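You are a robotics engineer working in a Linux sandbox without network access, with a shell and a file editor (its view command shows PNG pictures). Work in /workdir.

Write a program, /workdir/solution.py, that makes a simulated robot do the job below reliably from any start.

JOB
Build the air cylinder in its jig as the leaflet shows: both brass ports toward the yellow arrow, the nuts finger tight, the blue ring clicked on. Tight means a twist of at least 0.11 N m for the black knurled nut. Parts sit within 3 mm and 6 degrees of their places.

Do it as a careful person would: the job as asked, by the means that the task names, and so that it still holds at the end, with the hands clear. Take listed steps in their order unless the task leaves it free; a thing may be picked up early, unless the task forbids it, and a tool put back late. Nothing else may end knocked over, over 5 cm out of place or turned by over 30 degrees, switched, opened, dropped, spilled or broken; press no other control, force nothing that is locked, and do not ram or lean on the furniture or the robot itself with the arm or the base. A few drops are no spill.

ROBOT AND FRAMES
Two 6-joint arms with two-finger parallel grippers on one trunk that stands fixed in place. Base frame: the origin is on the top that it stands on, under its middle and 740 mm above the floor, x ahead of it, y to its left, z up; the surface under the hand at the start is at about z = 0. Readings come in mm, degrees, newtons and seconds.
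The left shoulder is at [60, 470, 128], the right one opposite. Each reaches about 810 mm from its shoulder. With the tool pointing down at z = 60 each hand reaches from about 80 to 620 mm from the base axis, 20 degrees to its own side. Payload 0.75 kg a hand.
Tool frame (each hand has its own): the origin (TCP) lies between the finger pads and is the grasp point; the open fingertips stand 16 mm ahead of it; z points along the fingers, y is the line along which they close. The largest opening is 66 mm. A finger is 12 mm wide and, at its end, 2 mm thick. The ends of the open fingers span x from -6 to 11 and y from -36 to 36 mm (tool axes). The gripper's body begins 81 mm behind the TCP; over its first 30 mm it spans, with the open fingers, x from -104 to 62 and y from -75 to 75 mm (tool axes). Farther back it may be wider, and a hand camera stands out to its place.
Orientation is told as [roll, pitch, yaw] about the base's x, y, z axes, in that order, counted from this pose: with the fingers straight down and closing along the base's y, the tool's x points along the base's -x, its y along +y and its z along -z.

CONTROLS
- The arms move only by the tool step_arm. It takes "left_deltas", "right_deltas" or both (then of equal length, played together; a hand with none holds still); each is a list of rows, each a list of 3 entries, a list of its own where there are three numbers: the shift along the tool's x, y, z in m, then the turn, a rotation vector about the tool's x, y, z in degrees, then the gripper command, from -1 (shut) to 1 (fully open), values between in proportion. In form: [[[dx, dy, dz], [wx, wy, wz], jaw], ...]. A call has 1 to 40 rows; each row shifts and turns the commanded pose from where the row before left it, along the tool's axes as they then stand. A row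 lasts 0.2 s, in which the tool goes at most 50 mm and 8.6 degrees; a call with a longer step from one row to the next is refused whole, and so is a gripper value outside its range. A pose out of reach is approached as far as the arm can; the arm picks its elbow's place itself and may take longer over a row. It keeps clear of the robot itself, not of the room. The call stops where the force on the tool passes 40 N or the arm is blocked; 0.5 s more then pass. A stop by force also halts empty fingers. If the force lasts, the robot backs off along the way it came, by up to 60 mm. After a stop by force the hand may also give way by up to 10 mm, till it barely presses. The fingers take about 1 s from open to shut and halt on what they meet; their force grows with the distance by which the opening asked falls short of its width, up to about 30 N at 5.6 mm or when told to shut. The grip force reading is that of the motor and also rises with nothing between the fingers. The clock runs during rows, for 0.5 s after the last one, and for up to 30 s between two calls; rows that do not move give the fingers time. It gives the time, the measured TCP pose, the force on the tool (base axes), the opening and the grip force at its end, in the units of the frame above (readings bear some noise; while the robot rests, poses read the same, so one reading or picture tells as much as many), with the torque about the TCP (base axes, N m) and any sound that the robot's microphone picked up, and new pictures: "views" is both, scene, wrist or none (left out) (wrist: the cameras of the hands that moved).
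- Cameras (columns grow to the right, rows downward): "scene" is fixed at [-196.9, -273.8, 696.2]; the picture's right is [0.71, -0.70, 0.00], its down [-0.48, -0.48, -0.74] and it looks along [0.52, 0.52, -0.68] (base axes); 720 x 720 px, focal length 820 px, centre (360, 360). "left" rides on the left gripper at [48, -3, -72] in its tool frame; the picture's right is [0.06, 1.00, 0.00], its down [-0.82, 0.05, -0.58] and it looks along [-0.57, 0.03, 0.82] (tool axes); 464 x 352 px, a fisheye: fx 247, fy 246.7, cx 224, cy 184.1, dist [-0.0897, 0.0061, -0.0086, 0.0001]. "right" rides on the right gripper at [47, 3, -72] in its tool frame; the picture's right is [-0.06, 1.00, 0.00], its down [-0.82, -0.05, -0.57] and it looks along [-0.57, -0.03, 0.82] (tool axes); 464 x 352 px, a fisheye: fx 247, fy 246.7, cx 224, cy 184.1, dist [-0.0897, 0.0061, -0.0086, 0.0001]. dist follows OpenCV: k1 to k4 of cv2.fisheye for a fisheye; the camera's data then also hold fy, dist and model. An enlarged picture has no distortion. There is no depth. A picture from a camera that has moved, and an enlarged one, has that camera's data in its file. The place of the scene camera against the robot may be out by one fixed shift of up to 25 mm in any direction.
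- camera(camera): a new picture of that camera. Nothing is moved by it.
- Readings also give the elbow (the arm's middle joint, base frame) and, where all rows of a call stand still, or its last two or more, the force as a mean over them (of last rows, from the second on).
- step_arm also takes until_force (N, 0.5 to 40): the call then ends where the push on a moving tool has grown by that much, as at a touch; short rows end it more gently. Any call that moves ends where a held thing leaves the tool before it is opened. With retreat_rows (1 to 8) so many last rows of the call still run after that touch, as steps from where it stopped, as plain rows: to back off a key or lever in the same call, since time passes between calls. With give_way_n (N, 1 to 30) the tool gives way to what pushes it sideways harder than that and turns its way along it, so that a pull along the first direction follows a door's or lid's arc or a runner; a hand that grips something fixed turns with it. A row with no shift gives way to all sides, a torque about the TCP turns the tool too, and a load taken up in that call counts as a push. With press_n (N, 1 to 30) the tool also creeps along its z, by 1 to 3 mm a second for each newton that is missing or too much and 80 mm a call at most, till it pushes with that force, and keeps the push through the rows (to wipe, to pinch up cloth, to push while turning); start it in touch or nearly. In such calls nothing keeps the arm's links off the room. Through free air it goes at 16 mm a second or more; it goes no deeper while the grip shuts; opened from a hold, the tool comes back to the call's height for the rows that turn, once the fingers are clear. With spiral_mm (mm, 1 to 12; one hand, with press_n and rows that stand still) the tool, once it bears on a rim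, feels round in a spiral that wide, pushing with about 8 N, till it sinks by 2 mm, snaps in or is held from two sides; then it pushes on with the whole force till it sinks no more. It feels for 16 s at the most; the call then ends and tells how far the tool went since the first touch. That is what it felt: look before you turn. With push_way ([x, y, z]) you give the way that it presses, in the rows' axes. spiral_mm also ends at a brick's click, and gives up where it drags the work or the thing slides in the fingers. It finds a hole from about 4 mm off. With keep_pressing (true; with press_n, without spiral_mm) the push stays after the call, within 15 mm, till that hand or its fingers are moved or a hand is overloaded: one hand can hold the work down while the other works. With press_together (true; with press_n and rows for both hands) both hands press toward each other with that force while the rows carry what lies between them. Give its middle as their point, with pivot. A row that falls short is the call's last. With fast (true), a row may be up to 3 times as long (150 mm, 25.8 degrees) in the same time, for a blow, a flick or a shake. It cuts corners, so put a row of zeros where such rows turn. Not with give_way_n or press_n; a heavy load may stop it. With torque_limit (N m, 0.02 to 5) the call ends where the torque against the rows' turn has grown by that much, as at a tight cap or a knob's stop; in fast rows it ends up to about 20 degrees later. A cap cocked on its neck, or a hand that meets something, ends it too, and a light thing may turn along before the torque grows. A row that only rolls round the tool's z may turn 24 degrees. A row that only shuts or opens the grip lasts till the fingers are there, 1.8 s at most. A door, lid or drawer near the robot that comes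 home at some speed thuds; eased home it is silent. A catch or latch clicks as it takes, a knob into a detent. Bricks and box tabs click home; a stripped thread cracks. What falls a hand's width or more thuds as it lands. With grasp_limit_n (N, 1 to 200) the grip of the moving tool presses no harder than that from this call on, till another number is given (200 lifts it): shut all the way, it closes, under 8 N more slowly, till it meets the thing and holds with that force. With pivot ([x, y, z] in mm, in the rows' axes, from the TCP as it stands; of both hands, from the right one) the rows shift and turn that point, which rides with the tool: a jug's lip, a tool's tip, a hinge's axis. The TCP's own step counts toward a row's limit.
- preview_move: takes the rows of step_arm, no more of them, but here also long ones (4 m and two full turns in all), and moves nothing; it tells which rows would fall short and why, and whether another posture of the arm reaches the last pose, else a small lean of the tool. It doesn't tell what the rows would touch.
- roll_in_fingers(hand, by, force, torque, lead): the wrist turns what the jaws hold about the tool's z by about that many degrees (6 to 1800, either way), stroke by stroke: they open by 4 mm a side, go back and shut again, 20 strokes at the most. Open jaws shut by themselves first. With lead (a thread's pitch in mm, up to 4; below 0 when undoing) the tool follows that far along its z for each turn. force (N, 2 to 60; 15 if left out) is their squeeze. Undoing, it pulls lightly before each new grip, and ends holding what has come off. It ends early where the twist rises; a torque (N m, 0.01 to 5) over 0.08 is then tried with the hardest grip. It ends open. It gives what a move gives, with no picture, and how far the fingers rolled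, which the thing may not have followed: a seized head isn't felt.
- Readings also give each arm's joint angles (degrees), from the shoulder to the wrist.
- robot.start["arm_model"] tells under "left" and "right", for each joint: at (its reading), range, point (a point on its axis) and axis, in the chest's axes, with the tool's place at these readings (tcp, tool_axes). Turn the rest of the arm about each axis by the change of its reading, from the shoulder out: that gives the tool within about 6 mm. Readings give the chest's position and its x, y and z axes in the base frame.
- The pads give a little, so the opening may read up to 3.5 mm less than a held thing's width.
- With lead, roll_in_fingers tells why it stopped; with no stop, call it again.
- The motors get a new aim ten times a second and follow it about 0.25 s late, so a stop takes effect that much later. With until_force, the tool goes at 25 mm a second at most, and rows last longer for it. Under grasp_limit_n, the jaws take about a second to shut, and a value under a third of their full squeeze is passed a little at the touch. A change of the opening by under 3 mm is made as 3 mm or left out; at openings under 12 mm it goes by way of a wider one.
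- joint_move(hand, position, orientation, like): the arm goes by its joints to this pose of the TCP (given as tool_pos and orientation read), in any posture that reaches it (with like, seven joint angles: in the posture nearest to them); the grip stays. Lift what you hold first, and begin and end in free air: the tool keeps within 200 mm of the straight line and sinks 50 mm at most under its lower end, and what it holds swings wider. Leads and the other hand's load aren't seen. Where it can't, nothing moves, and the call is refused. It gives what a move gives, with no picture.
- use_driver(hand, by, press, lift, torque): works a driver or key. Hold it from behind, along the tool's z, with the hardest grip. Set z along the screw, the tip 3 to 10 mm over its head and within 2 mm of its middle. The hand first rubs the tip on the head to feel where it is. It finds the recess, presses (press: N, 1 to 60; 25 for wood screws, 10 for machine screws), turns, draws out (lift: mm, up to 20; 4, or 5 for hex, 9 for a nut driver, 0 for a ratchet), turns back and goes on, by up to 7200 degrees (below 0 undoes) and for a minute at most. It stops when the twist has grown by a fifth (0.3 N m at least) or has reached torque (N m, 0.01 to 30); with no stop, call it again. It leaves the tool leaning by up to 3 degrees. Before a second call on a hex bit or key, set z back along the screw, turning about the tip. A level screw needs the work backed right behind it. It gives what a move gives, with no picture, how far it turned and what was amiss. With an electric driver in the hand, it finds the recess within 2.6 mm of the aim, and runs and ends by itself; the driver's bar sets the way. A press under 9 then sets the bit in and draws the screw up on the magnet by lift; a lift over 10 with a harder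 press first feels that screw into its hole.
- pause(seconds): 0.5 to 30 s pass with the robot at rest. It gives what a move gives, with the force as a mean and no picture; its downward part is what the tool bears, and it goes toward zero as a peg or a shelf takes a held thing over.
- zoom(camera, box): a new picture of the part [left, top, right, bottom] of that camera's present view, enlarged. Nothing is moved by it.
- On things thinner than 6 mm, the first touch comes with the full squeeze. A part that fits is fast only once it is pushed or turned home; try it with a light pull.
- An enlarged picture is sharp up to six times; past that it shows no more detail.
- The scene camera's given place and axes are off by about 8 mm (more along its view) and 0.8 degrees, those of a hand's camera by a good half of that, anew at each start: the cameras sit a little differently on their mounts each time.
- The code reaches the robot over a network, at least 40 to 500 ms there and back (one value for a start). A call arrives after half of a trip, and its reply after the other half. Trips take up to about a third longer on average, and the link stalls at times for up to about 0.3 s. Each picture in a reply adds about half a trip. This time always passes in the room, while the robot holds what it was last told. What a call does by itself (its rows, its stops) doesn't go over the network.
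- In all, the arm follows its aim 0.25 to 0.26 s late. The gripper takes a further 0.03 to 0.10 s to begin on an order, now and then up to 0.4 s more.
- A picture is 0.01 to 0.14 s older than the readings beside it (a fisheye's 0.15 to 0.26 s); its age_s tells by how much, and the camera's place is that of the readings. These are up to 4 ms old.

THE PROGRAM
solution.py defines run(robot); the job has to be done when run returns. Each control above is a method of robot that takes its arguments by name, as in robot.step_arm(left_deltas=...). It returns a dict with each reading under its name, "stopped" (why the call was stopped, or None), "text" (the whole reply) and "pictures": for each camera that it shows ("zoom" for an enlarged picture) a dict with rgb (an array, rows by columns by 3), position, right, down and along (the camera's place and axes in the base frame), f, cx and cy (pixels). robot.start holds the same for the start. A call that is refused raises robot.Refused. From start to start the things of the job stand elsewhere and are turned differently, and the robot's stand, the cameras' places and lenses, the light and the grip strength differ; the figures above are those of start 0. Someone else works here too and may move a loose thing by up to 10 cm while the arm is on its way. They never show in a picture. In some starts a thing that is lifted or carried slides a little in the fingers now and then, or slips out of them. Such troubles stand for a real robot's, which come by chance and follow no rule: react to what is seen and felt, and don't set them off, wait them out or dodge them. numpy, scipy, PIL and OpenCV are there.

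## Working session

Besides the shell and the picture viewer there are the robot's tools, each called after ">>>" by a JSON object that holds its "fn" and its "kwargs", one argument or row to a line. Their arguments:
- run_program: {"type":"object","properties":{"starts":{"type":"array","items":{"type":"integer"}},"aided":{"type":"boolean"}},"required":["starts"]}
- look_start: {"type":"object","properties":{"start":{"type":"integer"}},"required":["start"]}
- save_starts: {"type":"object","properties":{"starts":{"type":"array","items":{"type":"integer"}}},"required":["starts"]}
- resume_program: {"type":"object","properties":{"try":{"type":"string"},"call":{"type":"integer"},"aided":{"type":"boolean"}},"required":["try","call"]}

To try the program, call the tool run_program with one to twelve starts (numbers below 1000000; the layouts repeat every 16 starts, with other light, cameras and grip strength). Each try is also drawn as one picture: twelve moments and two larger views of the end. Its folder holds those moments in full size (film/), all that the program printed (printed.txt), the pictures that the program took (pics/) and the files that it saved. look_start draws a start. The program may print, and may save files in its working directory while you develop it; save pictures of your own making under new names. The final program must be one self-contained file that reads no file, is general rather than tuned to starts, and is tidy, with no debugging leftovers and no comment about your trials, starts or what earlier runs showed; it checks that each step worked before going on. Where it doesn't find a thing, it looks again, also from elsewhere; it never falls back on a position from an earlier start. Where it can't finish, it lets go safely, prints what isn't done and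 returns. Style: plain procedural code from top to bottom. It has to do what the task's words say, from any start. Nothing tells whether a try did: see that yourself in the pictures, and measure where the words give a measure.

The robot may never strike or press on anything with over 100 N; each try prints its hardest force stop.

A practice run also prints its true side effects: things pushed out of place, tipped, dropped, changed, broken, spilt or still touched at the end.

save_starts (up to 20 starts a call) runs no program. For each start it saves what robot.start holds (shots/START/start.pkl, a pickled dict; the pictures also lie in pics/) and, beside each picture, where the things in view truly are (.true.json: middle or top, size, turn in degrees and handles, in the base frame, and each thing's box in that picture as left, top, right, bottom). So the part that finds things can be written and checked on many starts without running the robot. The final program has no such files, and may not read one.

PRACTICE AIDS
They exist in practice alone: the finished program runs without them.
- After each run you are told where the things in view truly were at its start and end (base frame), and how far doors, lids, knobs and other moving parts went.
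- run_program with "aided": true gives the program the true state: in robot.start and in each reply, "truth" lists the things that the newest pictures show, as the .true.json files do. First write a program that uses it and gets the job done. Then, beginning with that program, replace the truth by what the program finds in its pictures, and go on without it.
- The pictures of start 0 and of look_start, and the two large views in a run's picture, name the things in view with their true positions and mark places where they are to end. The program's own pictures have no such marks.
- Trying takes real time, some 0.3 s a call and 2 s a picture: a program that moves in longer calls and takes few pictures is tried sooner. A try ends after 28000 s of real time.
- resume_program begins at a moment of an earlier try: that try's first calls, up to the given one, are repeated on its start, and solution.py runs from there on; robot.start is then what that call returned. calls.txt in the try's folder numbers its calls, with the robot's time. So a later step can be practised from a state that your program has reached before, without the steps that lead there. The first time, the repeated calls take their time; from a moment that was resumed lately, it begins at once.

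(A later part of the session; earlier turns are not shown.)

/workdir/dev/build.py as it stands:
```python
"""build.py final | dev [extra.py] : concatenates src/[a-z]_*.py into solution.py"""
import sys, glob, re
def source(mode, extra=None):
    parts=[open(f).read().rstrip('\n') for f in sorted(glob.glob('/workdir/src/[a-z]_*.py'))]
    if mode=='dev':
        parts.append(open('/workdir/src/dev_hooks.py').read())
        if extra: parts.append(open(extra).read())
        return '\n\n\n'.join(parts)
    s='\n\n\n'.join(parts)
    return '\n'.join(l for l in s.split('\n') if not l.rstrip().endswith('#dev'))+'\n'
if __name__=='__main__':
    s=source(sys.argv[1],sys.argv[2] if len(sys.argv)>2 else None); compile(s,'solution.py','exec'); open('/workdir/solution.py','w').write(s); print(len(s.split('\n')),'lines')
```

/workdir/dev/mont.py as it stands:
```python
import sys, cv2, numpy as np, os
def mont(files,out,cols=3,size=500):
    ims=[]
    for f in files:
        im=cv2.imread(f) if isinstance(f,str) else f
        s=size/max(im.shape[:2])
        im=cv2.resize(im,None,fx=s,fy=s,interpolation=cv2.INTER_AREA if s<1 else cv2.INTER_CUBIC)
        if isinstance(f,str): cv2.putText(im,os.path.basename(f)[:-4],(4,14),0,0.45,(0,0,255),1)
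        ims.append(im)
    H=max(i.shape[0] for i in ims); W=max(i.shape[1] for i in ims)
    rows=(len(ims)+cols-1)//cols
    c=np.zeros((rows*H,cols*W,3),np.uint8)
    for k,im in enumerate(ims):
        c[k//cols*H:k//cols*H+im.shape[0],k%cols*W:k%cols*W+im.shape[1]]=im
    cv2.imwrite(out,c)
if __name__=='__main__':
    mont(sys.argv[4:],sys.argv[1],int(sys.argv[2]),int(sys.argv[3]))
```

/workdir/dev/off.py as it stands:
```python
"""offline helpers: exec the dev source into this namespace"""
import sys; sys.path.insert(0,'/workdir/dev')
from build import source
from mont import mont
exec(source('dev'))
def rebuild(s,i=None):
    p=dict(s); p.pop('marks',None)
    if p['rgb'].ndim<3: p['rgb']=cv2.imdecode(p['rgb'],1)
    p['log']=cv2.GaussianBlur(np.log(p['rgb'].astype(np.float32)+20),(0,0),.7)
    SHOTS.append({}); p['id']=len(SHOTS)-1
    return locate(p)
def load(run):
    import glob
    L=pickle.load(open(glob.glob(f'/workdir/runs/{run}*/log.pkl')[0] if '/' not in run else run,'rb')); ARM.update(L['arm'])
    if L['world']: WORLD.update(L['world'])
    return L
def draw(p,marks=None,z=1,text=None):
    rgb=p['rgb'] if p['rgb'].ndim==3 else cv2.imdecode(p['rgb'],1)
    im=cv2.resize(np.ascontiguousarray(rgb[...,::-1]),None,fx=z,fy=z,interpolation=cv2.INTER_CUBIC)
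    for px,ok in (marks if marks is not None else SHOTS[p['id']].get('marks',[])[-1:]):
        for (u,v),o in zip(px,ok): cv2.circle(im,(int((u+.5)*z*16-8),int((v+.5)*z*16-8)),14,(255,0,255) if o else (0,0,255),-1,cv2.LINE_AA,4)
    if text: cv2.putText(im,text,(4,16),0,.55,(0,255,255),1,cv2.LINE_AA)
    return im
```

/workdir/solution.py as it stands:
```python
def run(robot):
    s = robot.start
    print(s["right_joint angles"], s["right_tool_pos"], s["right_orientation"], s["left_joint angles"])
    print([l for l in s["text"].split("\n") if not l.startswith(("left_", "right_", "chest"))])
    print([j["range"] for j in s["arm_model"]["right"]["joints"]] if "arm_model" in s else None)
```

```bash
cd /workdir && python3 - <<'E'
import pickle,glob,os
for d in sorted(glob.glob('shots/*'),key=lambda s:int(s.split('/')[1])):
    s=pickle.load(open(d+'/start.pkl','rb')); print(d.split('/')[1], s['right_joint angles'][3], s['right_tool_pos'], s['left_joint angles'][3], s['left_tool_pos'])
E
```

```text
0 26.4 [287.7, 4.3, 209.2] 104.4 [304.8, 369.9, 246.6]
1 67.1 [333.4, -111.5, 210.0] 75.7 [324.2, 139.5, 210.4]
2 99.4 [394.6, -470.2, 202.2] 93.4 [252.8, 371.8, 328.7]
3 11.3 [287.5, 15.0, 196.1] 72.6 [312.1, 279.7, 339.9]
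4 99.3 [394.8, -469.5, 201.9] 80.9 [290.1, 302.6, 333.6]
5 51.1 [284.9, -34.0, 209.0] 86.5 [339.9, 310.5, 280.0]
6 99.3 [394.7, -469.4, 202.0] 101.6 [279.9, 362.3, 275.5]
7 40.1 [286.5, -12.5, 208.9] 76.6 [272.9, 227.0, 319.5]
8 99.3 [394.8, -469.4, 202.2] 91.0 [372.4, 412.8, 264.2]
9 32.3 [287.2, -1.7, 209.2] 96.5 [344.8, 414.5, 263.1]
10 99.3 [394.8, -470.5, 202.4] 100.6 [281.4, 397.6, 288.2]
11 45.8 [286.5, -23.2, 209.1] 85.1 [360.4, 456.1, 304.6]
12 46.5 [345.6, -59.7, 209.2] 85.8 [386.8, 391.8, 269.9]
13 99.3 [394.9, -469.4, 202.1] 97.6 [250.8, 373.9, 313.0]
14 26.6 [287.3, 4.3, 208.8] 92.0 [284.8, 306.6, 294.2]
15 99.3 [394.8, -469.4, 202.2] 92.9 [323.1, 489.4, 300.4]
```

```bash
cd /workdir && sed -n '/SNAP fit_part3/,$p' runs/023_start1/log.txt | cut -c1-190 | head -120
```

```text
[511] SNAP fit_part3 call 212
[511] plan nut left lean 0 yaw -45
[511]    travel right [ 260. -400.  240.] top 217.0 room 30.7
[521]    travel left [393. 199.  51.] top 144.0 room 34.0
[526]    sight nut 76 0.85 [ 1.2 -0.4  0.9] [0. 0. 0.]
[529]    settle left 1 [-0.05 -0.43  2.69] 0.23
[532]    sight nut 77 0.93 [ 0.1 -0.3 -0.6] [ 0. -0. -0.]
[535]    settle left 1 [ 0.   -0.57  0.42] 0.26
[536] picked nut gap 14.8 in hand [0.4 0.  0.4] grip 25.6
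[539]    travel left [237.   5. 164.] top 205.0 room 25.7
[549]    in hand nut 78 0.89 0.77 [-0.55  0.03  0.79] [ 0.1 -0.6 -0. ] gap 14.8
[549]    work 78 0.73 0.73 [0.25 0.36 0.43] [-0.3  0.   0.4]
[549]   held nut 130.0 [0.2  1.18 1.71] [ 0.3 -0.8 -0.2] Fz 0.2
[552]    in hand nut 79 0.84 0.73 [ 0.1  -0.01 -0.15] [-0.   0.1 -0. ] gap 14.8
[552]    work 79 0.73 0.73 [-0.19  0.78  0.17] [-0.1 -0.1  0.2]
[552]   held nut 124.0 [ 0.48  1.35 -2.86] [ 0.8 -0.2 -0.1] Fz 0.0
[570]    settle left 6 [ 0.54 -0.01  0.13] 0.63
[573]    in hand nut 80 0.86 0.8 [-0.07 -0.01  1.5 ] [-0. -0.  0.] gap 14.8
[573]    work 80 0.73 0.73 [-0.42  0.29 -0.1 ] [-0.1 -0.  -0.4]
[573]   held nut 118.0 [ 0.25 -1.09 -0.93] [-0.3 -0.2  0.3] Fz 2.8
[584]    work 81 0.76 0.75 [ 0.51 -0.53 -0.45] [0.2 0.2 0.1]
[584]   fitted nut 81 0.87 [-0.22 -0.15  5.92] [-0.  -0.1  0. ] (231, 8, 136, -53, 0)
[591]    settle left 1 [-0.55  0.03 -0.68] 0.33
[616]    work 82 0.82 0.84 [-0.59 -0.52  0.49] [ 0.1 -0.1 -0.9]
[616]   fitted nut 82 0.85 [ 0.11 -0.17  3.72] [0. 0. 0.] (231, 8, 134, 100, 0)
[621]    settle left 1 [0.23 0.2  0.56] 0.08
[646]    work 83 0.73 0.73 [-0.03 -0.28 -0.22] [ 0.1  0.  -0.5]
[646]   fitted nut 83 0.95 [ 0.11 -0.01  2.46] [0. 0. 0.] (232, 8, 133, -95, 0)
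[649]    settle left 0 [-0.2  -0.78 -0.6 ] 0.27
[674]    work 84 0.69 0.69 [ 0.05 -0.29 -0.01] [ 0.  -0.1 -0.1]
[674]   fitted nut 84 0.89 [0.06 0.01 0.94] [-0. -0.  0.] (232, 8, 131, 64, 0)
[677]    settle left 0 [-0.6  -0.5   0.15] 0.27
[692]    work 85 0.7 0.7 [-0.14 -0.19 -0.12] [ 0.1 -0.  -0.1]
[692]   fitted nut 85 0.91 [ 0.03  0.12 -0.05] [-0.  0.  0.] (232, 8, 130, 76, 0)
[697] SNAP fit_part4 call 259
[697] plan nut left lean 0 yaw -135
[698]    travel left [346.  60.  51.] top 201.0 room 24.0
[704]    sight nut 86 0.88 [-0.6  0.   0.7] [ 0. -0.  0.]
[707]    settle left 1 [-0.68 -0.67  1.53] 0.07
[710]    sight nut 87 0.99 [ 0.6 -0.4 -0.9] [-0. -0. -0.]
[715]    settle left 2 [ 0.59 -0.52 -0.51] 0.45
[716] picked nut gap 14.8 in hand [ 0.7  0.  -0.5] grip 26.0
[720]    travel left [276.   5. 163.] top 201.0 room 22.8
[730]    in hand nut 88 0.71 0.81 [-0.43  0.06  1.99] [-0.1  2.9 -0. ] gap 14.8
[730]    work 88 0.71 0.72 [ 0.17 -0.49  0.44] [ 0.1 -0.1 -1.3]
[730]   held nut 130.0 [-1.17  0.73  1.65] [ 1.8 -2.5  1.1] Fz 1.1
[738]    settle left 2 [-0.33 -0.74 -0.26] 0.12
[738]    in hand nut 89 0.83 0.81 [ 0.11  0.03 -0.19] [-0.  -0.1  0. ] gap 14.8
[738]    work 89 0.71 0.71 [-0.27 -0.01 -0.03] [ 0.  -0.1 -0.3]
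[738]   held nut 130.0 [-0.08 -0.54 -0.09] [-0.3  0.1  0.3] Fz 1.3
[742]    in hand nut 90 0.84 0.81 [-0.06 -0.02  0.27] [-0.   0.3 -0. ] gap 14.8
[742]    work 90 0.74 0.74 [0.02 0.34 0.13] [-0.  0. -0.]
[742]   held nut 124.0 [ 0.36 -1.43  0.36] [-0.1 -0.6  0.1] Fz 0.3
[750]    settle left 3 [ 0.19 -0.23  1.48] 0.3
[753]    in hand nut 91 0.65 0.73 [ 0.54  0.04 -0.57] [-0.   3.1 -0. ] gap 14.8
[753]    work 91 0.75 0.75 [ 0.6  -0.39 -0.03] [0.1 0.2 0.2]
[753]   held nut 118.0 [-0.15 -0.43 -1.97] [ 1.6 -2.4 -0.5] Fz 0.6
[764]    work 92 0.78 0.78 [0.22 0.   0.05] [ 0.2  0.1 -0.6]
[764]   fitted nut 92 0.26 [-0.    0.05 -0.81] [-0.  0. -0.] (232, 8, 130, 76, 0)
[764] TROUBLE check nut | the nut is not in its place | call 288
[764]    TRUTH [('cap', 252, -15, 70, -91, 0), ('barrel', 253, -15, 66, -33, 0), ('piston', 253, -15, 101, -34, 0), ('cap', 252, -15, 109, -91, 0), ('nut', 345, -22, 8, -166, 180), ('nut', 2
[773]    travel left [264. -24. 244.] top 221.0 room 29.8
[778]    travel left [280.  66. 250.] top 249.0 room 66.2
[782]    hunt nut [348. -21.] merit 0.42 share [0.9  0.85]
[782] found [('nut', 348, -21, True)] lost []
[782] plan nut right lean 0 yaw 45
[782]    travel left [280. 430. 240.] top 245.0 room 74.7
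[791]    travel right [352. -25.  51.] top 147.0 room 24.1
[799]    sight nut 99 0.88 [ 0.1  0.7 -1.9] [ 0. -0. -0.]
[802]    settle right 1 [ 1.12 -0.62  2.15] 0.19
[806]    sight nut 100 0.89 [-0.3  0.   0.2] [ 0.1 -0.  -0. ]
[820]    settle right 6 [-0.82 -0.95 -1.36] 0.26
[822] picked nut gap 14.8 in hand [ 0.1  0.  -1.4] grip 26.6
[825]    travel right [239. -33. 166.] top 204.0 room 23.0
[834]    in hand nut 101 0.88 0.94 [-0.51 -0.04  0.58] [ 0.1  2.  -0. ] gap 14.8
[834]    work 101 0.67 0.69 [-0.7  -0.09  0.19] [ 0.2 -0.3 -1.2]
[834]   held nut 130.0 [ 0.86 -0.6   5.7 ] [-1.6  1.3  1.5] Fz 0.4
[838]    settle right 0 [-0.75  0.67 -0.55] 0.44
[840]    in hand nut 102 0.83 0.83 [ 0.03 -0.03  0.06] [-0.   0.1 -0. ] gap 14.8
[840]    work 102 0.69 0.69 [ 0.15 -0.16 -0.32] [ 0.2 -0.  -0. ]
[840]   held nut 124.0 [-1.    1.36 -0.54] [-0.  -0.1  0.4] Fz 0.3
[848]    settle right 3 [-0.04  0.39  1.17] 0.14
[851]    in hand nut 103 0.82 0.86 [ 2.21  0.17 -1.86] [-0.1  4.3 -0. ] gap 14.8
[851]    work 103 0.72 0.72 [ 0.07 -0.07  0.01] [ 0. -0. -0.]
[851]   held nut 118.0 [-1.58 -1.26 -1.21] [-2.8  3.1 -0. ] Fz -1.6
[862]    work 104 0.76 0.75 [0.08 1.3  0.07] [-0.4  0.1  0.8]
[862]   fitted nut 104 0.49 [-0.03  0.09  0.1 ] [-0.1 -0.  -0. ] (250, -38, 130, -95, 90)
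[866] SNAP fit_part5 call 331
[866] plan nut left lean 0 yaw -135
[866]    travel right [ 260. -400.  240.] top 218.0 room 31.2
[874]    travel left [278.  82.  51.] top 146.0 room 22.6
[883]    sight nut 105 0.92 [ 0.3 -0.3 -0.9] [-0. -0. -0.]
[888]    settle left 2 [ 0.35 -0.55 -0.3 ] 0.25
[891]    sight nut 106 0.95 [-0.4 -0.  -0.2] [-0. -0. -0.]
[894]    settle left 1 [-0.64 -0.31  0.63] 0.22
[895] picked nut gap 14.8 in hand [-0.7  0.   0.6] grip 26.5
[898]    travel left [275.   3. 168.] top 211.0 room 28.4
[911]    in hand nut 107 0.79 0.79 [-0.69  0.03  0.48] [ 0.1  0.5 -0. ] gap 14.8
[911]    work 107 0.56 0.57 [1.02 0.09 0.61] [ 0.1  0.2 -0.6]
[911]   held nut 130.0 [-4.76 -2.44  5.76] [ 0.6 -0.3  0.4] Fz -0.7
[919]    settle left 2 [ 1.18  0.38 -1.73] 0.14
[919]    in hand nut 108 0.7 0.7 [-0.05  0.12  0.61] [-0.   1.8 -0. ] gap 14.8
[919]    work 108 0.64 0.64 [ 0.17 -0.22 -0.  ] [ 0.   0.1 -0.1]
[919]   held nut 130.0 [ 1.02  0.5  -2.31] [ 1.2 -1.4 -0.1] Fz -1.7
[922]    settle left 1 [-1.54  0.14 -0.68] 0.35
[925]    in hand nut 109 0.76 0.82 [ 0.12  0.09 -0.12] [-0.   0.4 -0. ] gap 14.8
[925]    work 109 0.68 0.68 [-0.19  0.   -0.54] [ 0.1  0.  -0.1]
[925]   held nut 124.0 [0.95 0.52 0.01] [ 0.3 -0.4  0.2] Fz -2.2
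[930]    settle left 2 [-0.53 -0.12 -1.07] 0.12
[933]    in hand nut 110 0.73 0.7 [ 0.6  -0.04 -0.46] [ 0.3  2.6 -0. ] gap 14.8
[933]    work 110 0.72 0.72 [0.45 0.24 0.25] [-0.1  0.1 -0.3]
[933]   held nut 118.0 [-0.96 -0.59 -1.61] [ 1.8 -1.9  0.2] Fz 2.5
[944]    work 111 0.73 0.73 [-0.06 -0.39  0.43] [ 0.2 -0.   2.1]
[944]   fitted nut 111 0.24 [ 0.01 -0.   -1.53] [-0. -0.  0.] (230, 6, 130, 87, 0)
[944] TROUBLE check nut | the nut is not in its place | call 361
[944]    TRUTH [('cap', 252, -15, 70, -88, 0), ('barrel', 253, -15, 66, -30, 0), ('piston', 253, -15, 101, -32, 0), ('cap', 252, -15, 109, -88, 0), ('nut', 251, -38, 130, -93, 90), ('nut', 2
[953]    travel left [264. -23. 244.] top 221.0 room 29.4
[959]    travel left [280.  67. 250.] top 250.0 room 69.6
[963]    hunt nut [378.  -3.] merit 0.35 share [0.64 0.76]
[963] found [('nut', 378, -1, True)] lost []
```

```bash
cd /workdir && cat dev/shots.py; python3 dev/shots.py 023_start1 79 80 81 90 91 92 102 103 104 109 110 111 -n; grep "TRUTH" runs/023_start1/log.txt | cut -c1-420 | head -4
```

```text
"""shots.py run id... [-n] : montage of logged shots with the marks of each fit kept (last of each pair)"""
import sys
exec(open('/workdir/dev/off.py').read())
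ims=[]; nomarks='-n' in sys.argv
for a in sys.argv[1:]:
    if a=='-n': continue
    if '_' in a: L=load(a+'/' if False else f'/workdir/runs/{a}/log.pkl'); continue
    i=int(a); s=L['shots'][i]; m=s.get('marks',[])
    ims.append(draw(s,[] if nomarks else [m[0],m[-1]] if m else [],text=f"{i} {s.get('tag')}"))
cols=min(4,len(ims)) if len(ims)>6 else min(len(ims),3) if len(ims)!=4 else 2
while len(ims)%cols: ims.append(np.zeros_like(ims[0]))
cv2.imwrite('/workdir/dev/out.png',np.vstack([np.hstack(ims[k:k+cols]) for k in range(0,len(ims),cols)]))
[764]    TRUTH [('cap', 252, -15, 70, -91, 0), ('barrel', 253, -15, 66, -33, 0), ('piston', 253, -15, 101, -34, 0), ('cap', 252, -15, 109, -91, 0), ('nut', 345, -22, 8, -166, 180), ('nut', 232, 8, 130, 76, 0), ('nut', 271, 79, 8, -97, 0), ('nut', 418, 123, 8, -177, 0), ('ring', 231, -195, 5, 137, 0)]
[944]    TRUTH [('cap', 252, -15, 70, -88, 0), ('barrel', 253, -15, 66, -30, 0), ('piston', 253, -15, 101, -32, 0), ('cap', 252, -15, 109, -88, 0), ('nut', 251, -38, 130, -93, 90), ('nut', 230, 6, 130, 87, 0), ('nut', 375, -3, 8, -135, 90), ('nut', 418, 123, 8, -177, 0), ('ring', 231, -195, 5, 137, 0)]
[1055]    TRUTH [('cap', 251, -15, 70, -89, 0), ('barrel', 253, -15, 66, -31, 0), ('piston', 253, -15, 101, -32, 0), ('cap', 251, -15, 109, -89, 0), ('nut', 251, -40, 130, -54, 0), ('nut', 230, 7, 130, 87, 0), ('nut', 636, -438, 11, 83, 90), ('nut', 418, 123, 8, -177, 0), ('ring', 231, -195, 5, 137, 0)]
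[1101]    TRUTH [('cap', 251, -15, 70, -89, 0), ('barrel', 253, -15, 66, -31, 0), ('piston', 253, -15, 101, -32, 0), ('cap', 251, -15, 109, -89, 0), ('nut', 251, -40, 130, -54, 0), ('nut', 230, 7, 130, 87, 0), ('nut', 636, -438, 11, 83, 90), ('nut', 418, 123, 8, -177, 0), ('ring', 231, -195, 5, 137, 0)]
```

View /workdir/dev/out.png

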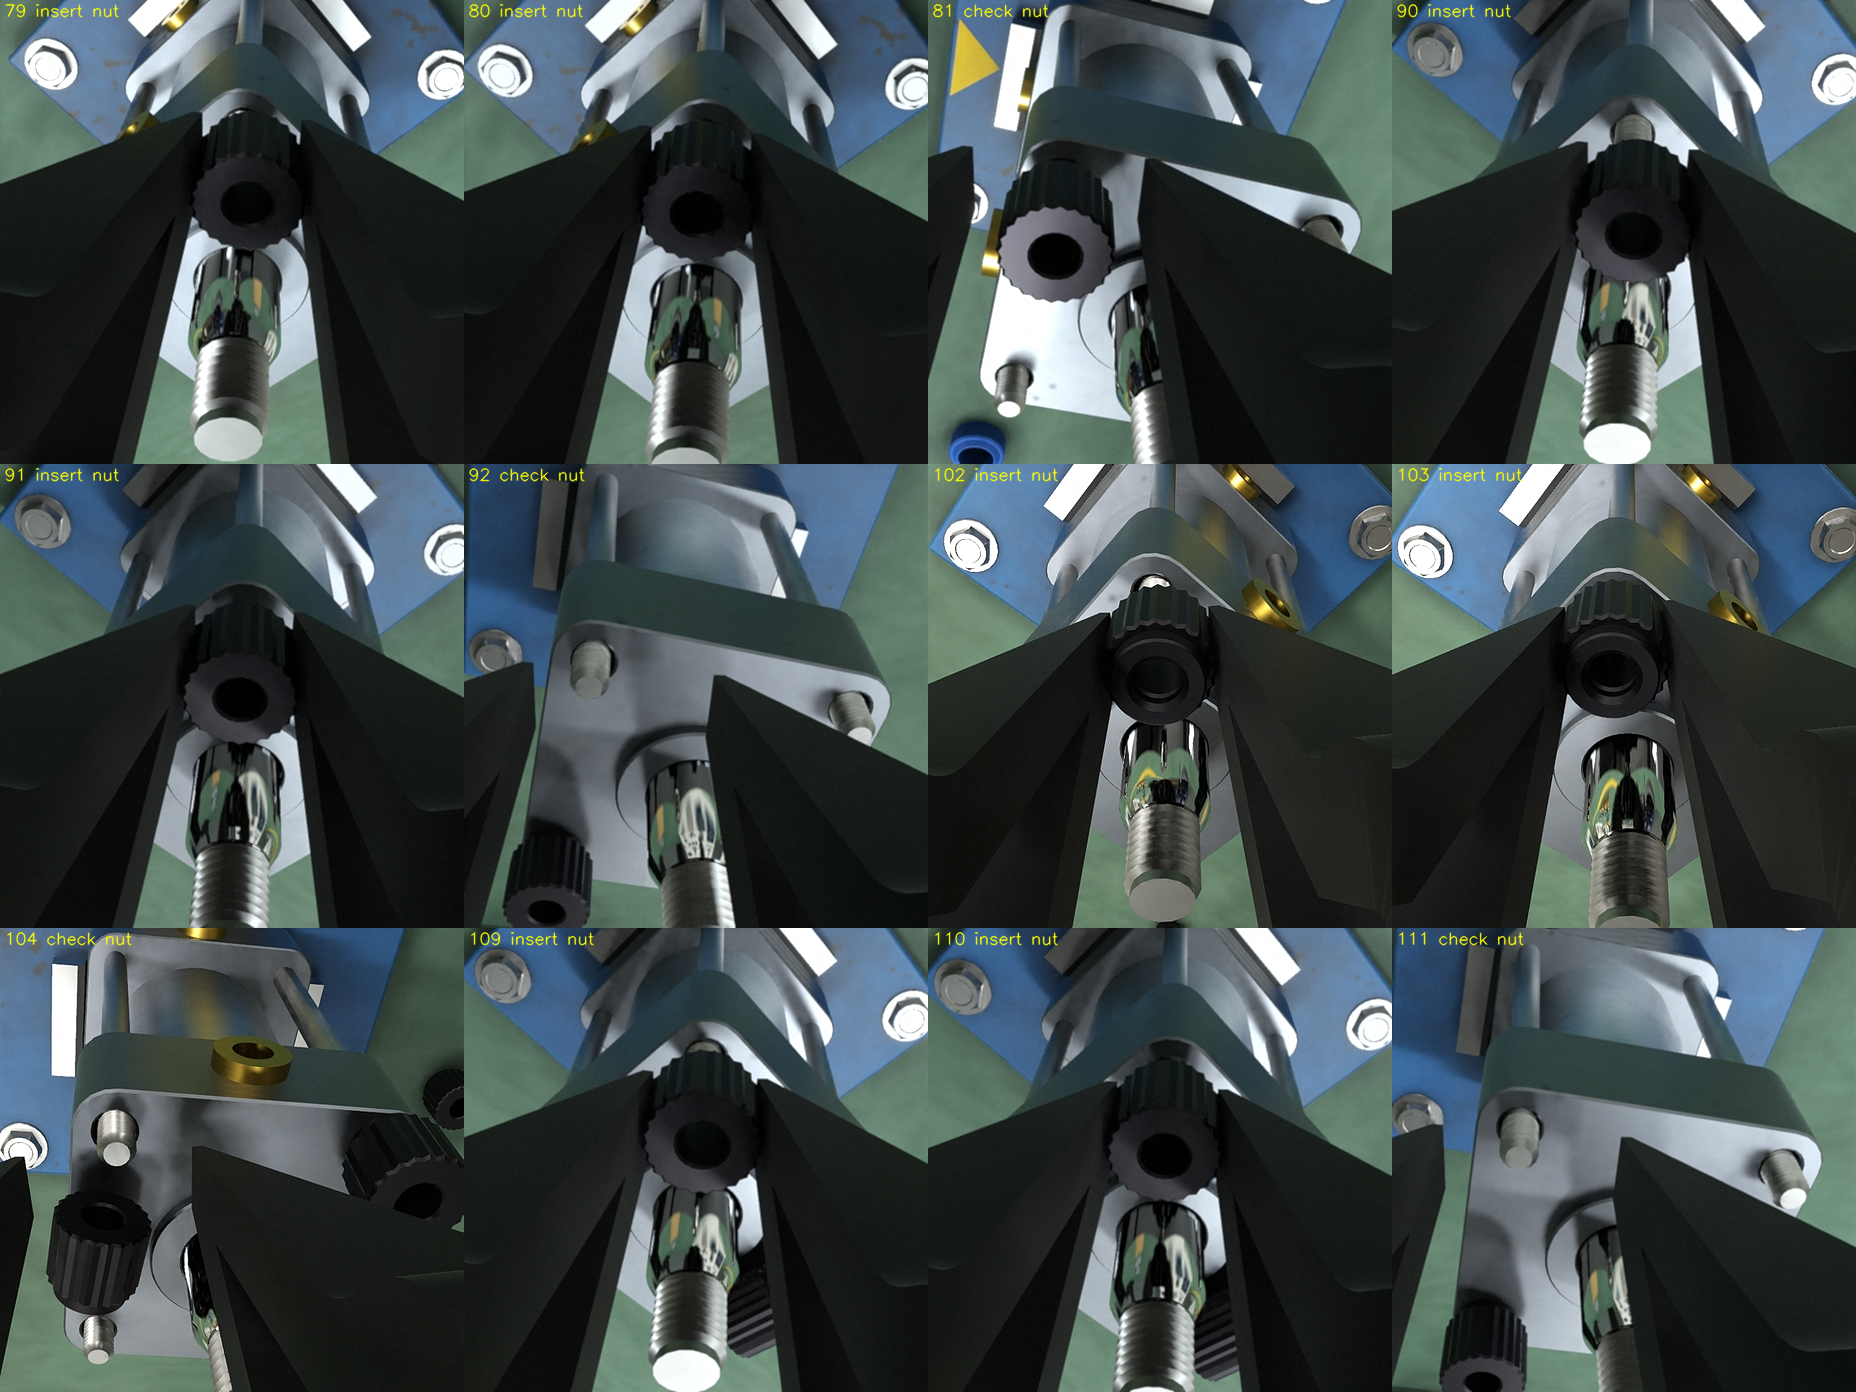

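```bash
cd /workdir && ls runs/023_start1/pics | sed -n '150,190p'; ls runs/023_start1/pics | wc -l; sed -n '278,290p' runs/023_start1/calls.txt; python3 - <<'E'
import json,glob
f=sorted(glob.glob('/workdir/runs/023_start1/pics/*.json'))
print(len(f), f[:3]); print(open(f[5]).read()[:600])
E
```

```text
234_zoom.png
238_zoom.json
238_zoom.png
240_zoom.json
240_zoom.png
247_zoom.json
247_zoom.png
251_zoom.json
251_zoom.png
255_zoom.json
255_zoom.png
259_zoom.json
259_zoom.png
264_zoom.json
264_zoom.png
266_zoom.json
266_zoom.png
276_zoom.json
276_zoom.png
281_zoom.json
281_zoom.png
287_zoom.json
287_zoom.png
293_zoom.json
293_zoom.png
298_zoom.json
298_zoom.png
302_zoom.json
302_zoom.png
306_zoom.json
306_zoom.png
310_zoom.json
310_zoom.png
317_zoom.json
317_zoom.png
321_zoom.json
321_zoom.png
323_zoom.json
323_zoom.png
329_zoom.json
329_zoom.png
534
278 742.1 s zoom
279 745.2 s step_arm
280 747.5 s step_arm
281 749.8 s step_arm
282 752.9 s step_arm
283 753.2 s zoom
284 757.1 s step_arm
285 761.3 s step_arm
286 762.2 s step_arm
287 763.6 s step_arm
288 763.8 s zoom
289 764.4 s camera
290 766.8 s pause
267 ['/workdir/runs/023_start1/pics/000_left.json', '/workdir/runs/023_start1/pics/000_right.json', '/workdir/runs/023_start1/pics/000_scene.json']
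{"position": [298.5, 91.9, 319.2], "right": [0.999, 0.0451, -0.0002], "down": [0.0371, -0.8218, 0.5686], "along": [0.0255, -0.568, -0.8226], "f": 809.2, "cx": 385.1, "cy": 525.3, "age_s": 0.221}
```

```bash
cd /workdir && grep -n "nut" runs/023_start8/log.txt | grep "picked\|in hand\|held\|fitted" | cut -c1-150 | head -90
```

```text
192:[618] picked nut gap 14.4 in hand [1.1 0.  0.7] grip 33.1
198:[634]    in hand nut 75 0.92 0.89 [-0.29 -0.01  1.33] [-0.2  2.4 -0. ] gap 14.4
205:[676] picked nut gap 14.4 in hand [-0.3  0.  -0.4] grip 32.9
207:[690]    in hand nut 78 0.69 0.73 [-0.97  0.    1.8 ] [-0.3  0.5  0. ] gap 14.4
209:[690]   held nut 130.0 [-0.82  0.07 -3.84] [1.8 0.5 0.2] Fz -0.7
211:[702]    in hand nut 79 0.74 0.74 [-0.26  0.05  0.75] [-0.1  1.1 -0. ] gap 14.4
213:[702]   held nut 124.0 [ 0.69 -0.4  -0.69] [ 0.7  0.5 -0. ] Fz 0.5
214:[707]    in hand nut 80 0.67 0.73 [-0.35  0.02 -0.04] [-0.2 -0.2  0. ] gap 14.4
216:[707]   held nut 118.0 [ 0.46 -1.24 -1.24] [-0.2 -0.1 -0.2] Fz -1.5
218:[720]   fitted nut 81 0.77 [-0.22 -0.08  6.98] [ 0.  -0.1 -0. ] (275, 13, 136, -9, 0)
221:[763]   fitted nut 82 0.79 [ 0.01 -0.16  3.37] [ 0.1 -0.   0. ] (276, 13, 135, -163, 0)
224:[795]   fitted nut 83 0.83 [0.06 0.11 2.  ] [-0.1  0.   0. ] (276, 13, 133, -19, 0)
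227:[828]   fitted nut 84 0.85 [0.06 0.21 0.41] [-0.1  0.   0. ] (276, 13, 132, 176, 0)
235:[858] picked nut gap 14.8 in hand [-0.1  0.  -0.1] grip 32.8
237:[873]    in hand nut 87 0.86 0.91 [-0.55 -0.02  0.74] [ 0.  -0.4  0. ] gap 14.8
239:[873]   held nut 130.0 [ 1.48 -0.84  3.43] [-0.2 -0.7 -0.1] Fz 0.7
241:[880]    in hand nut 88 0.8 0.77 [-0.08  0.02  0.21] [-0.1  0.   0. ] gap 14.8
243:[880]   held nut 124.0 [ 0.54 -0.03 -2.55] [ 0.3  0.1 -0.1] Fz 0.0
244:[884]    in hand nut 89 0.81 0.88 [ 0.14  0.01 -0.27] [-0.  -0.4  0. ] gap 14.8
246:[884]   held nut 118.0 [ 0.22 -0.05 -1.92] [-0.3 -0.3  0.3] Fz -2.9
248:[896]   fitted nut 90 0.78 [-0.07  0.04  3.72] [-0.  -0.1 -0. ] (231, 58, 136, -151, 0)
251:[932]   fitted nut 91 0.85 [0.11 0.35 4.06] [-0.1  0.1  0. ] (231, 58, 134, 18, 0)
254:[969]   fitted nut 92 0.78 [0.1  0.35 2.91] [-0.1  0.   0. ] (232, 58, 133, -169, 0)
257:[1000]   fitted nut 93 0.81 [0.07 0.37 1.04] [-0.2  0.   0. ] (232, 58, 131, -5, 0)
260:[1024]   fitted nut 94 0.7 [ 0.08  0.34 -0.29] [-0.2  0.  -0. ] (232, 58, 130, -41, 0)
269:[1064] picked nut gap 14.8 in hand [-0.7  0.  -0.1] grip 33.2
271:[1077]    in hand nut 97 0.85 0.85 [ 0.57 -0.14  0.7 ] [-0.  -0.8 -0. ] gap 14.8
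273:[1077]   held nut 130.0 [-1.9   2.44  0.88] [ 0.1 -0.1  1.4] Fz 1.2
275:[1086]    in hand nut 98 0.89 0.89 [-0.18  0.01  0.3 ] [ 0.   0.2 -0. ] gap 14.8
277:[1086]   held nut 130.0 [ 1.56 -1.26  1.08] [-0.5  0.1  0.3] Fz 0.0
278:[1090]    in hand nut 99 0.84 0.85 [-0.14 -0.08  0.37] [ 0.1  0.2 -0. ] gap 14.8
280:[1090]   held nut 124.0 [ 2.07  0.03 -0.22] [-0.2  0.  -0.2] Fz 0.9
282:[1100]    in hand nut 100 0.87 0.88 [ 0.05  0.04 -0.49] [0.1 0.9 0. ] gap 14.8
284:[1100]   held nut 118.0 [ 0.47  1.3  -1.32] [-0.2  0.4 -0.2] Fz 0.9
286:[1113]   fitted nut 101 0.79 [0.05 0.26 4.59] [-0.  0. -0.] (231, 13, 136, 120, 0)
289:[1159]   fitted nut 102 0.82 [-0.15  0.21  3.98] [-0.1 -0.1 -0. ] (230, 13, 134, -43, 0)
292:[1191]   fitted nut 103 0.93 [0.08 0.13 2.52] [-0.  0.  0.] (231, 14, 133, 152, 0)
295:[1222]   fitted nut 104 0.91 [-0.04  0.11  0.79] [-0.  -0.1 -0. ] (230, 14, 131, -93, 0)
298:[1241]   fitted nut 105 0.86 [-0.08  0.06 -0.17] [-0.1 -0.   0. ] (231, 14, 130, -11, 0)
307:[1276] picked nut gap 14.4 in hand [-0.2  0.   1. ] grip 33.5
309:[1291]    in hand nut 108 0.83 0.8 [-0.16  0.07  0.59] [0.1 3.1 0. ] gap 14.4
311:[1291]   held nut 130.0 [ 4.11  3.39 -1.94] [ 3.5 -2.4  1.7] Fz -1.6
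313:[1304]    in hand nut 109 0.85 0.87 [-0.17  0.07  0.34] [ 0.  -0.1 -0. ] gap 14.4
315:[1304]   held nut 130.0 [-0.12  0.56  0.31] [-0.2 -0.   0.1] Fz -0.7
316:[1308]    in hand nut 110 0.87 0.84 [-0.13  0.    0.46] [-0.   0.2 -0. ] gap 14.4
318:[1308]   held nut 124.0 [-0.3   0.49  0.29] [-0.2 -0.4  0.2] Fz 0.7
319:[1313]    in hand nut 111 0.87 0.84 [ 0.09  0.02 -0.26] [ 0.1 -0.   0. ] gap 14.4
321:[1313]   held nut 118.0 [-2.19  0.13 -0.11] [-0.2  0.1 -0.7] Fz -1.7
323:[1325]   fitted nut 112 0.84 [-0.12  0.24  5.37] [-0.1 -0.  -0. ] (276, 57, 136, 176, 0)
326:[1364]   fitted nut 113 0.91 [-0.25  0.07  2.34] [-0.  -0.2  0. ] (276, 57, 134, -27, 0)
329:[1395]   fitted nut 114 0.88 [-0.19  0.06  0.59] [-0.  -0.1 -0. ] (276, 57, 133, 132, 0)
332:[1412]   fitted nut 115 0.95 [-0.15  0.06  0.13] [-0.  -0.1 -0. ] (276, 57, 132, -103, 0)
336:[1424]   fitted nut 116 0.83 [ 0.01 -0.04  0.3 ] [ 0. -0.  0.] (275, 13, 132, 175, 0)
341:[1446]   fitted nut 117 0.84 [ 0.05 -0.05  0.31] [0. 0. 0.] (275, 13, 132, 175, 0)
345:[1462]   fitted nut 118 0.78 [ 0.06 -0.03  0.07] [0. 0. 0.] (276, 13, 131, 128, 0)
349:[1487]   fitted nut 119 0.81 [ 0.02 -0.03 -0.02] [-0.  0.  0.] (276, 13, 131, 79, 0)
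353:[1508]   fitted nut 120 0.76 [ 0.05 -0.01 -0.22] [-0.  0.  0.] (275, 14, 131, 32, 0)
357:[1528]   fitted nut 121 0.77 [ 0.02 -0.03 -0.37] [-0.  0.  0.] (276, 14, 131, -13, 0)
361:[1545]   fitted nut 122 0.78 [ 0.   -0.03 -0.58] [ 0.  0. -0.] (276, 13, 131, -59, 0)
365:[1564]   fitted nut 123 0.86 [ 0.01 -0.04 -0.68] [0. 0. 0.] (275, 13, 131, -106, 0)
369:[1583]   fitted nut 124 0.84 [ 0.01 -0.04 -0.78] [-0.  0.  0.] (276, 14, 131, -152, 0)
373:[1600]   fitted nut 125 0.86 [-0.01 -0.07 -0.97] [ 0.  0. -0.] (276, 13, 130, 161, 0)
377:[1622]   fitted nut 126 0.83 [ 0.03 -0.04 -1.12] [-0.  0. -0.] (275, 14, 130, 113, 0)
381:[1642]   fitted nut 127 0.83 [ 0.   -0.03 -1.17] [-0.  0.  0.] (276, 13, 130, 65, 0)
385:[1664]   fitted nut 128 0.78 [-0.02 -0.04 -1.3 ] [ 0.  0. -0.] (275, 14, 130, 17, 0)
389:[1682]   fitted nut 129 0.74 [-0.03 -0.06 -1.44] [ 0.  0. -0.] (275, 13, 130, -31, 0)
393:[1702]   fitted nut 130 0.81 [-0.02 -0.07 -1.46] [0. 0. 0.] (274, 12, 130, -52, 0)
397:[1721]   fitted nut 131 0.84 [-0.   -0.05 -1.54] [ 0.  0. -0.] (274, 12, 130, -54, 0)
401:[1745]   fitted nut 132 0.81 [-0.01 -0.05 -1.67] [0. 0. 0.] (274, 12, 130, -55, 0)
407:[1772]   fitted nut 133 0.9 [-0.03 -0.01 -1.85] [-0.  -0.1  0. ] (232, 58, 130, -41, 0)
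412:[1791]   fitted nut 134 0.94 [-0.16 -0.07 -1.35] [ 0.  -0.1 -0. ] (232, 58, 130, -41, 0)
416:[1810]   fitted nut 135 0.9 [-0.13 -0.12 -1.32] [ 0.  -0.1  0. ] (232, 58, 130, -84, 0)
420:[1829]   fitted nut 136 0.83 [-0.17 -0.15 -1.24] [ 0.  -0.1  0. ] (232, 58, 130, -97, 0)
424:[1853]   fitted nut 137 0.89 [-0.12 -0.11 -1.38] [ 0.  -0.1  0. ] (232, 58, 130, -99, 0)
431:[1886]   fitted nut 138 0.89 [-0.14  0.23 -0.85] [-0.1 -0.1 -0. ] (230, 14, 130, -12, 0)
436:[1916]   fitted nut 139 0.94 [-0.02  0.21 -1.89] [-0.1 -0.1 -0. ] (230, 14, 130, -12, 0)
440:[1940]   fitted nut 140 0.89 [-0.02  0.17 -2.11] [-0.1 -0.1  0. ] (230, 14, 130, -58, 0)
444:[1959]   fitted nut 141 0.94 [-0.03  0.14 -2.21] [-0.1 -0.1 -0. ] (230, 14, 130, -105, 0)
448:[1975]   fitted nut 142 0.99 [-0.05  0.14 -2.42] [-0.1 -0.1  0. ] (230, 14, 130, -151, 0)
452:[2002]   fitted nut 143 0.86 [-0.04  0.18 -2.47] [-0.1 -0.  -0. ] (230, 14, 130, 172, 0)
456:[2021]   fitted nut 144 0.92 [-0.06  0.12 -2.35] [-0.1 -0.1  0. ] (230, 14, 130, 165, 0)
460:[2038]   fitted nut 145 0.94 [-0.05  0.07 -2.51] [-0. -0.  0.] (230, 14, 130, 164, 0)
467:[2083]   fitted nut 146 0.84 [-0.26  0.17  2.16] [-0.1 -0.1  0. ] (276, 56, 132, -104, 0)
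472:[2110]   fitted nut 147 0.81 [-0.11  0.04  2.88] [-0. -0. -0.] (276, 56, 132, -104, 0)
476:[2130]   fitted nut 148 0.78 [-0.09  0.09  2.33] [-0. -0.  0.] (276, 56, 132, -151, 0)
480:[2149]   fitted nut 149 0.81 [-0.15  0.05  2.58] [-0. -0. -0.] (276, 56, 132, 164, 0)
484:[2171]   fitted nut 150 0.73 [-0.11  0.1   2.78] [-0. -0.  0.] (276, 56, 132, 117, 0)
488:[2193]   fitted nut 151 0.66 [-0.09  0.06  3.31] [0. 0. 0.] (276, 56, 132, 72, 0)
492:[2220]   fitted nut 152 0.62 [-0.07  0.06  2.35] [-0. -0. -0.] (276, 56, 132, 25, 0)
496:[2245]   fitted nut 153 0.64 [-0.08  0.05  3.15] [ 0. -0. -0.] (276, 56, 131, -22, 0)
```

```bash
cd /workdir && grep -n "press" runs/023_start8/log.txt | cut -c1-100 | head -24; cat dev/x_util.py | head -60; ls dev
```

```text
194:[625]    call left {} F [2.4, -1.7, -3.1] gap 14.4 [142.2 323.1 149.5] left joints allow a turn 
594:[2717]    press 3.5 [ 0.9  2.2 -3.1]
595:[2719]    press 6.5 [ 0.9  2.1 -3.1]
596:[2720]    press 10.2 [ 1.   2.2 -3.1]
597:[2722]    press 10.6 [ 1.   2.4 -3.1]
598:[2723]    press 13.5 [ 1.1  2.3 -3.1]
599:[2725]    press 15.0 [ 1.   2.3 -3.1]
600:[2726]    press 17.2 [ 1.3  2.4 -3.2]
601:[2728]    press 18.4 [ 0.9  2.  -3.7]
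602:[2729]    press 20.4 [ 1.1  2.5 -3.5]
603:[2731]    press 24.4 [ 1.1  2.1 -3.6]
604:[2732]    press 27.5 [ 1.1  2.  -3.4]
610:[2755]    press 0.9 [ 0.5  1.1 -3.6]
611:[2757]    press 5.1 [ 0.5  0.8 -4.4]
612:[2758]    press 6.2 [ 0.6  0.8 -4.4]
613:[2760]    press 8.2 [ 0.5  0.7 -4.4]
614:[2761]    press 10.2 [ 0.5  0.6 -4.4]
615:[2763]    press 10.7 [ 0.6  0.4 -4.3]
616:[2764]    press 13.7 [ 0.6  0.4 -4.3]
617:[2766]    press 15.3 [ 0.7  0.4 -4.2]
618:[2767]    press 18.7 [ 0.8  1.1 -3.9]
619:[2769]    press 21.6 [ 1.5  0.7 -3.9]
620:[2770]    press 24.9 [ 0.6  0.4 -3.9]
621:[2772]    press 28.2 [ 0.7  0.7 -3.7]
def truth_near(name, xy, r=60):
    return [(t["centre"], t["yaw"], t["tilt"]) for t in DEV.get("truth", []) if t["name"] == name and norm(np.array(t["centre"][:2]) - xy) < r]
def show(reply, hand, label):
    extra = [l for l in reply["text"].split("\n") if not l.startswith(("left_", "right_", "chest", "time"))]
    dev_print(label, "F", reply[hand + "_contact_force"], "T", reply[hand + "_torque"], "gap", reply[hand + "_finger_gap"], "q6", round(ARM[hand]["q"][5] / DEG, 1), tool_pose(hand)[:3, 3].round(1), " | ".join(extra))
def peek(robot, hand, pose):
    p = photograph(robot, hand, around(pose, 22, -10, 24)); xy = WORLD["jig"][:2, 3]
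    dev_print("   peek", p["id"], truth_near("black knurled nut", xy), truth_near("tie-rod end cap", xy), truth_near("blue wiper ring", xy))
def rows_call(robot, hand, rows, **o):
    r = robot.step_arm(**{hand + "_deltas": rows}, **o); take_readings(r)
    for s, w, j in rows: ARM[hand]["command"] = ARM[hand]["command"] @ nudge([*np.multiply(s, 1000), *np.multiply(w, DEG)])
    ARM[hand]["jaw"] = rows[-1][2]
    return r
def lag(hand):
    return round(offset(inv(forward(hand, ARM[hand]["q"])) @ ARM[hand]["command"], np.eye(4))[5] / DEG, 2)
J = lambda g: 2 * g / 66 - 1
Z = [0, 0, 0]
an3.py
armerr.py
armerr2.py
armfit.py
build.py
dims.py
exp1.py
exp2.py
exp3.py
fing.py
fric.py
kin.py
mont.py
off.py
out
out.png
prof.py
rect.py
shots.py
t_cal.py
t_col.py
t_col2.py
t_det.py
t_fake.py
t_grip.py
t_plan.py
t_scale.py
truth.py
vis0.py
x_grip.py
x_guard.py
x_hyst.py
x_main.py
x_nut.py
x_nut2.py
x_nut3.py
x_nut4.py
x_nut5.py
x_ring.py
x_ring2.py
x_survey.py
x_t.py
x_two.py
x_util.py
```

```bash
cd /workdir && sed -n '/plan end cap/,/TROUBLE set down/p' runs/023_start5/log.txt | cut -c1-150 | grep -v "in hand" | head -70; grep -l "spiral_mm\|press_n" runs/*/solution.py | head
```

```text
[184] plan end cap left lean 0 yaw 0
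[189]    travel left [285. 425. 155.] top 202.0 room 23.5
[194]    sight end cap 48 0.9 [-0.2  0.2  1. ] [ 0.2 -0.2  0. ]
[194]    settle left 0 [ 0.04 -1.09  1.63] 0.5
[199]    sight end cap 49 0.94 [-0.8  0.3  0.2] [ 0.3 -0.1 -0. ]
[202]    settle left 1 [ 0.64 -0.05  0.35] 0.28
[207]    travel left [233.  37. 105.] top 125.0 room 36.3
[214]    work 50 0.96 0.96 [-0.59  0.14 -0.3 ] [ 0.1 -0.   0.1]
[214]   held end cap 18 [ 1.14  5.98 -1.47] [ 1.5  0.2 -0.2] Fz -2.8
[222]    settle left 2 [-0.99 -0.03  0.47] 0.29
[222]    work 51 0.98 0.98 [-0.08 -0.06  0.1 ] [ 0.1 -0.1  0. ]
[222]   held end cap 18 [-1.17 -0.01  0.3 ] [0.2 0.3 0. ] Fz -5.4
[226]    work 52 0.96 0.96 [ 0.1  -0.1   0.09] [ 0.  -0.1 -0. ]
[226]   held end cap 12 [ 0.15 -0.23  2.21] [-0.1  0.  -0. ] Fz -3.4
[230]    work 53 0.97 0.97 [-0.22  0.15 -0.31] [ 0.  -0.   0.1]
[230]   held end cap 0 [ 1.61 -2.08  6.82] [-0.7 -0.3 -0.1] Fz -0.3
[237]    work 54 0.96 0.96 [-0.03  0.28 -0.19] [ 0.   0.1 -0. ]
[237]   held end cap 0 [ 1.36 -1.47  6.47] [-0.6 -0.4  0.3] Fz 4.1
[245]    work 55 0.96 0.96 [ 0.07 -0.26  0.01] [0.  0.1 0.1]
[245]   held end cap 0 [ 1.1  -0.96  6.28] [-0.3 -0.6  0.2] Fz 3.8
[245] TROUBLE insert end cap | the end cap is caught on its way down | call 102
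[245]    TRUTH [('cap', 252, 34, 75, -90, 0), ('barrel', 426, 3, 32, 33, 0), ('piston', 245, -69, 62, 10, 0), ('cap', 347, -116, 16, -36, 0), ('nut', 
[249]    travel left [92. 90. 95.] top 118.0 room 30.4
[270] plan end cap left lean 0 yaw 0
[272]    travel left [ 93.  85. 155.] top 173.0 room 35.7
[275]    sight end cap 57 0.9 [0.4 0.3 0. ] [ 0.1 -0.1 -0.2]
[278]    settle left 1 [-0.43 -0.55  2.57] 0.28
[282]    sight end cap 58 0.91 [-0.5  0.2 -0.2] [ 0.2 -0.1  0. ]
[292]    settle left 4 [0.27 0.2  0.39] 0.4
[297]    travel left [233.  37. 105.] top 123.0 room 31.7
[302]    work 59 0.98 0.98 [-0.39  0.02 -0.35] [ 0.  -0.   0.1]
[302]   held end cap 18 [-0.44 -1.47  5.42] [-0.   0.3 -0.5] Fz -2.4
[310]    settle left 2 [-1.38  1.07 -1.8 ] 0.52
[312]    work 60 0.97 0.97 [-0.58  0.16  0.12] [ 0.1 -0.1 -0. ]
[312]   held end cap 12 [-0.16  2.82 -0.63] [ 0.3  0.4 -0. ] Fz -4.1
[325]    settle left 5 [ 0.26 -0.71  1.07] 0.13
[328]    work 61 0.92 0.92 [ 0.18  0.18 -0.26] [0.1 0.  0. ]
[328]   held end cap 0 [ 0.97 -7.36  6.71] [-2.1 -0.2  0. ] Fz 0.7
[336]    work 62 0.94 0.94 [ 0.31 -0.2   0.08] [ 0. -0.  0.]
[336]   held end cap 0 [ 0.79 -7.43  6.58] [-2.6 -0.5  0.3] Fz 3.2
[343]    work 63 0.96 0.95 [-0.34  0.14 -0.05] [ 0.  0. -0.]
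[343]   held end cap 0 [ 1.39 -8.67  6.82] [-2.1 -0.6  0.3] Fz 6.2
[343] TROUBLE insert end cap | the end cap is caught on its way down | call 143
[343]    TRUTH [('cap', 252, 29, 76, -90, 2), ('barrel', 426, 3, 32, 33, 0), ('piston', 245, -69, 62, 10, 0), ('cap', 347, -116, 16, -36, 0), ('nut', 
[347]    travel left [91. 89. 95.] top 116.0 room 28.3
[350]    call left {} F [1.1, -1.1, 0.0] gap 0.0 [215.8  35.2 118.7] left joints allow a turn about the tool's z of: [240.0, -100.0] | stopped in row 
[350] TROUBLE set down end cap | the left hand was stopped in row 5 (left hand): the held thing left the tool; the commanded pose is now the measured 
runs/007_start11/solution.py
runs/008_start11/solution.py
runs/009_start11/solution.py
runs/009_start3/solution.py
runs/009_start6/solution.py
runs/009_start7/solution.py
runs/010_start3/solution.py
runs/011_start19/solution.py
runs/012_start3/solution.py
runs/013_start14/solution.py
```

```bash
cd /workdir && cat dev/fric.py | head -50; cat dev/off.py; grep -n "spiral_mm\|press_n" runs/013_start14/solution.py | head
```

```text
import sys; sys.path.insert(0,'dev')
from kin import *
import pickle, cv2
from scipy.optimize import least_squares
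np.set_printoptions(suppress=True,linewidth=170)
Ds={s:pickle.load(open(f'runs/005_start{s}/log.pkl','rb')) for s in(1,3,9)}
for m in Ds[3]['mov']:
    if m['read']['stopped']: r=m['read']; print(r['right_tool_pos'],m['cmd']['right'][:3,3],r['right_contact_force'],r['left_tool_pos'],r['right_joint angles'])
data=[(h,qread(m['read'],h),pose(m['read'],h)) for D in Ds.values() for m in D['mov'] for h in('left','right')]
def res(x):
    out=[]
    for h,q,T in data:
        A=Rz(q[0])@Ry(q[1]); B=A@Ry(q[2]); R=B@Rz(q[3])@Ry(q[4])@Rz(q[5])
        out.append(SH[h]+[0,0,x[0]]+A@[x[1],0,x[2]]+B@[0,0,x[3]]+R@[0,0,x[4]]-T[:3,3])
    return np.ravel(out)
o=least_squares(res,[0,60,300,300,199.7]); print(o.x,o.fun.reshape(-1,3).std(0))
print('ori noise',np.std([Rot.from_matrix(fk(h,q)[:3,:3]@T[:3,:3].T).as_rotvec(degrees=True) for h,q,T in data],0))
im=np.full((1200,1500,3),255,np.uint8)
for row,(s,h) in enumerate([(1,'left'),(9,'right')]):
    M=[m for m in Ds[s]['mov'] if m['tag']=='ramp']; 
    qc=np.degrees([ik(h,m['cmd'][h]) for m in M]); qm=np.degrees([qread(m['read'],h) for m in M]); n=len(M)//2
    for j in range(6):
        for post in(0,1):
            a=qc[post*n:post*n+n,j]; b=qm[post*n:post*n+n,j]; o=a[0]
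            for v,c in((a,(0,0,255)),(b,(255,0,0))):
                P=np.c_[np.arange(n)*7.5+10+(row*2+post)*375,100+200*j-(v-o)*38].astype(np.int32); cv2.polylines(im,[P],False,c,1,cv2.LINE_AA)
                for p in P: cv2.circle(im,tuple(p),2,c,-1)
cv2.imwrite('dev/out/a.png',im)
"""offline helpers: exec the dev source into this namespace"""
import sys; sys.path.insert(0,'/workdir/dev')
from build import source
from mont import mont
exec(source('dev'))
def rebuild(s,i=None):
    p=dict(s); p.pop('marks',None)
    if p['rgb'].ndim<3: p['rgb']=cv2.imdecode(p['rgb'],1)
    p['log']=cv2.GaussianBlur(np.log(p['rgb'].astype(np.float32)+20),(0,0),.7)
    SHOTS.append({}); p['id']=len(SHOTS)-1
    return locate(p)
def load(run):
    import glob
    L=pickle.load(open(glob.glob(f'/workdir/runs/{run}*/log.pkl')[0] if '/' not in run else run,'rb')); ARM.update(L['arm'])
    if L['world']: WORLD.update(L['world'])
    return L
def draw(p,marks=None,z=1,text=None):
    rgb=p['rgb'] if p['rgb'].ndim==3 else cv2.imdecode(p['rgb'],1)
    im=cv2.resize(np.ascontiguousarray(rgb[...,::-1]),None,fx=z,fy=z,interpolation=cv2.INTER_CUBIC)
    for px,ok in (marks if marks is not None else SHOTS[p['id']].get('marks',[])[-1:]):
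        for (u,v),o in zip(px,ok): cv2.circle(im,(int((u+.5)*z*16-8),int((v+.5)*z*16-8)),14,(255,0,255) if o else (0,0,255),-1,cv2.LINE_AA,4)
    if text: cv2.putText(im,text,(4,16),0,.55,(0,255,255),1,cv2.LINE_AA)
    return im
606:        take_readings(reply, [hand] if reply["stopped"] or "press_n" in options else [])
```

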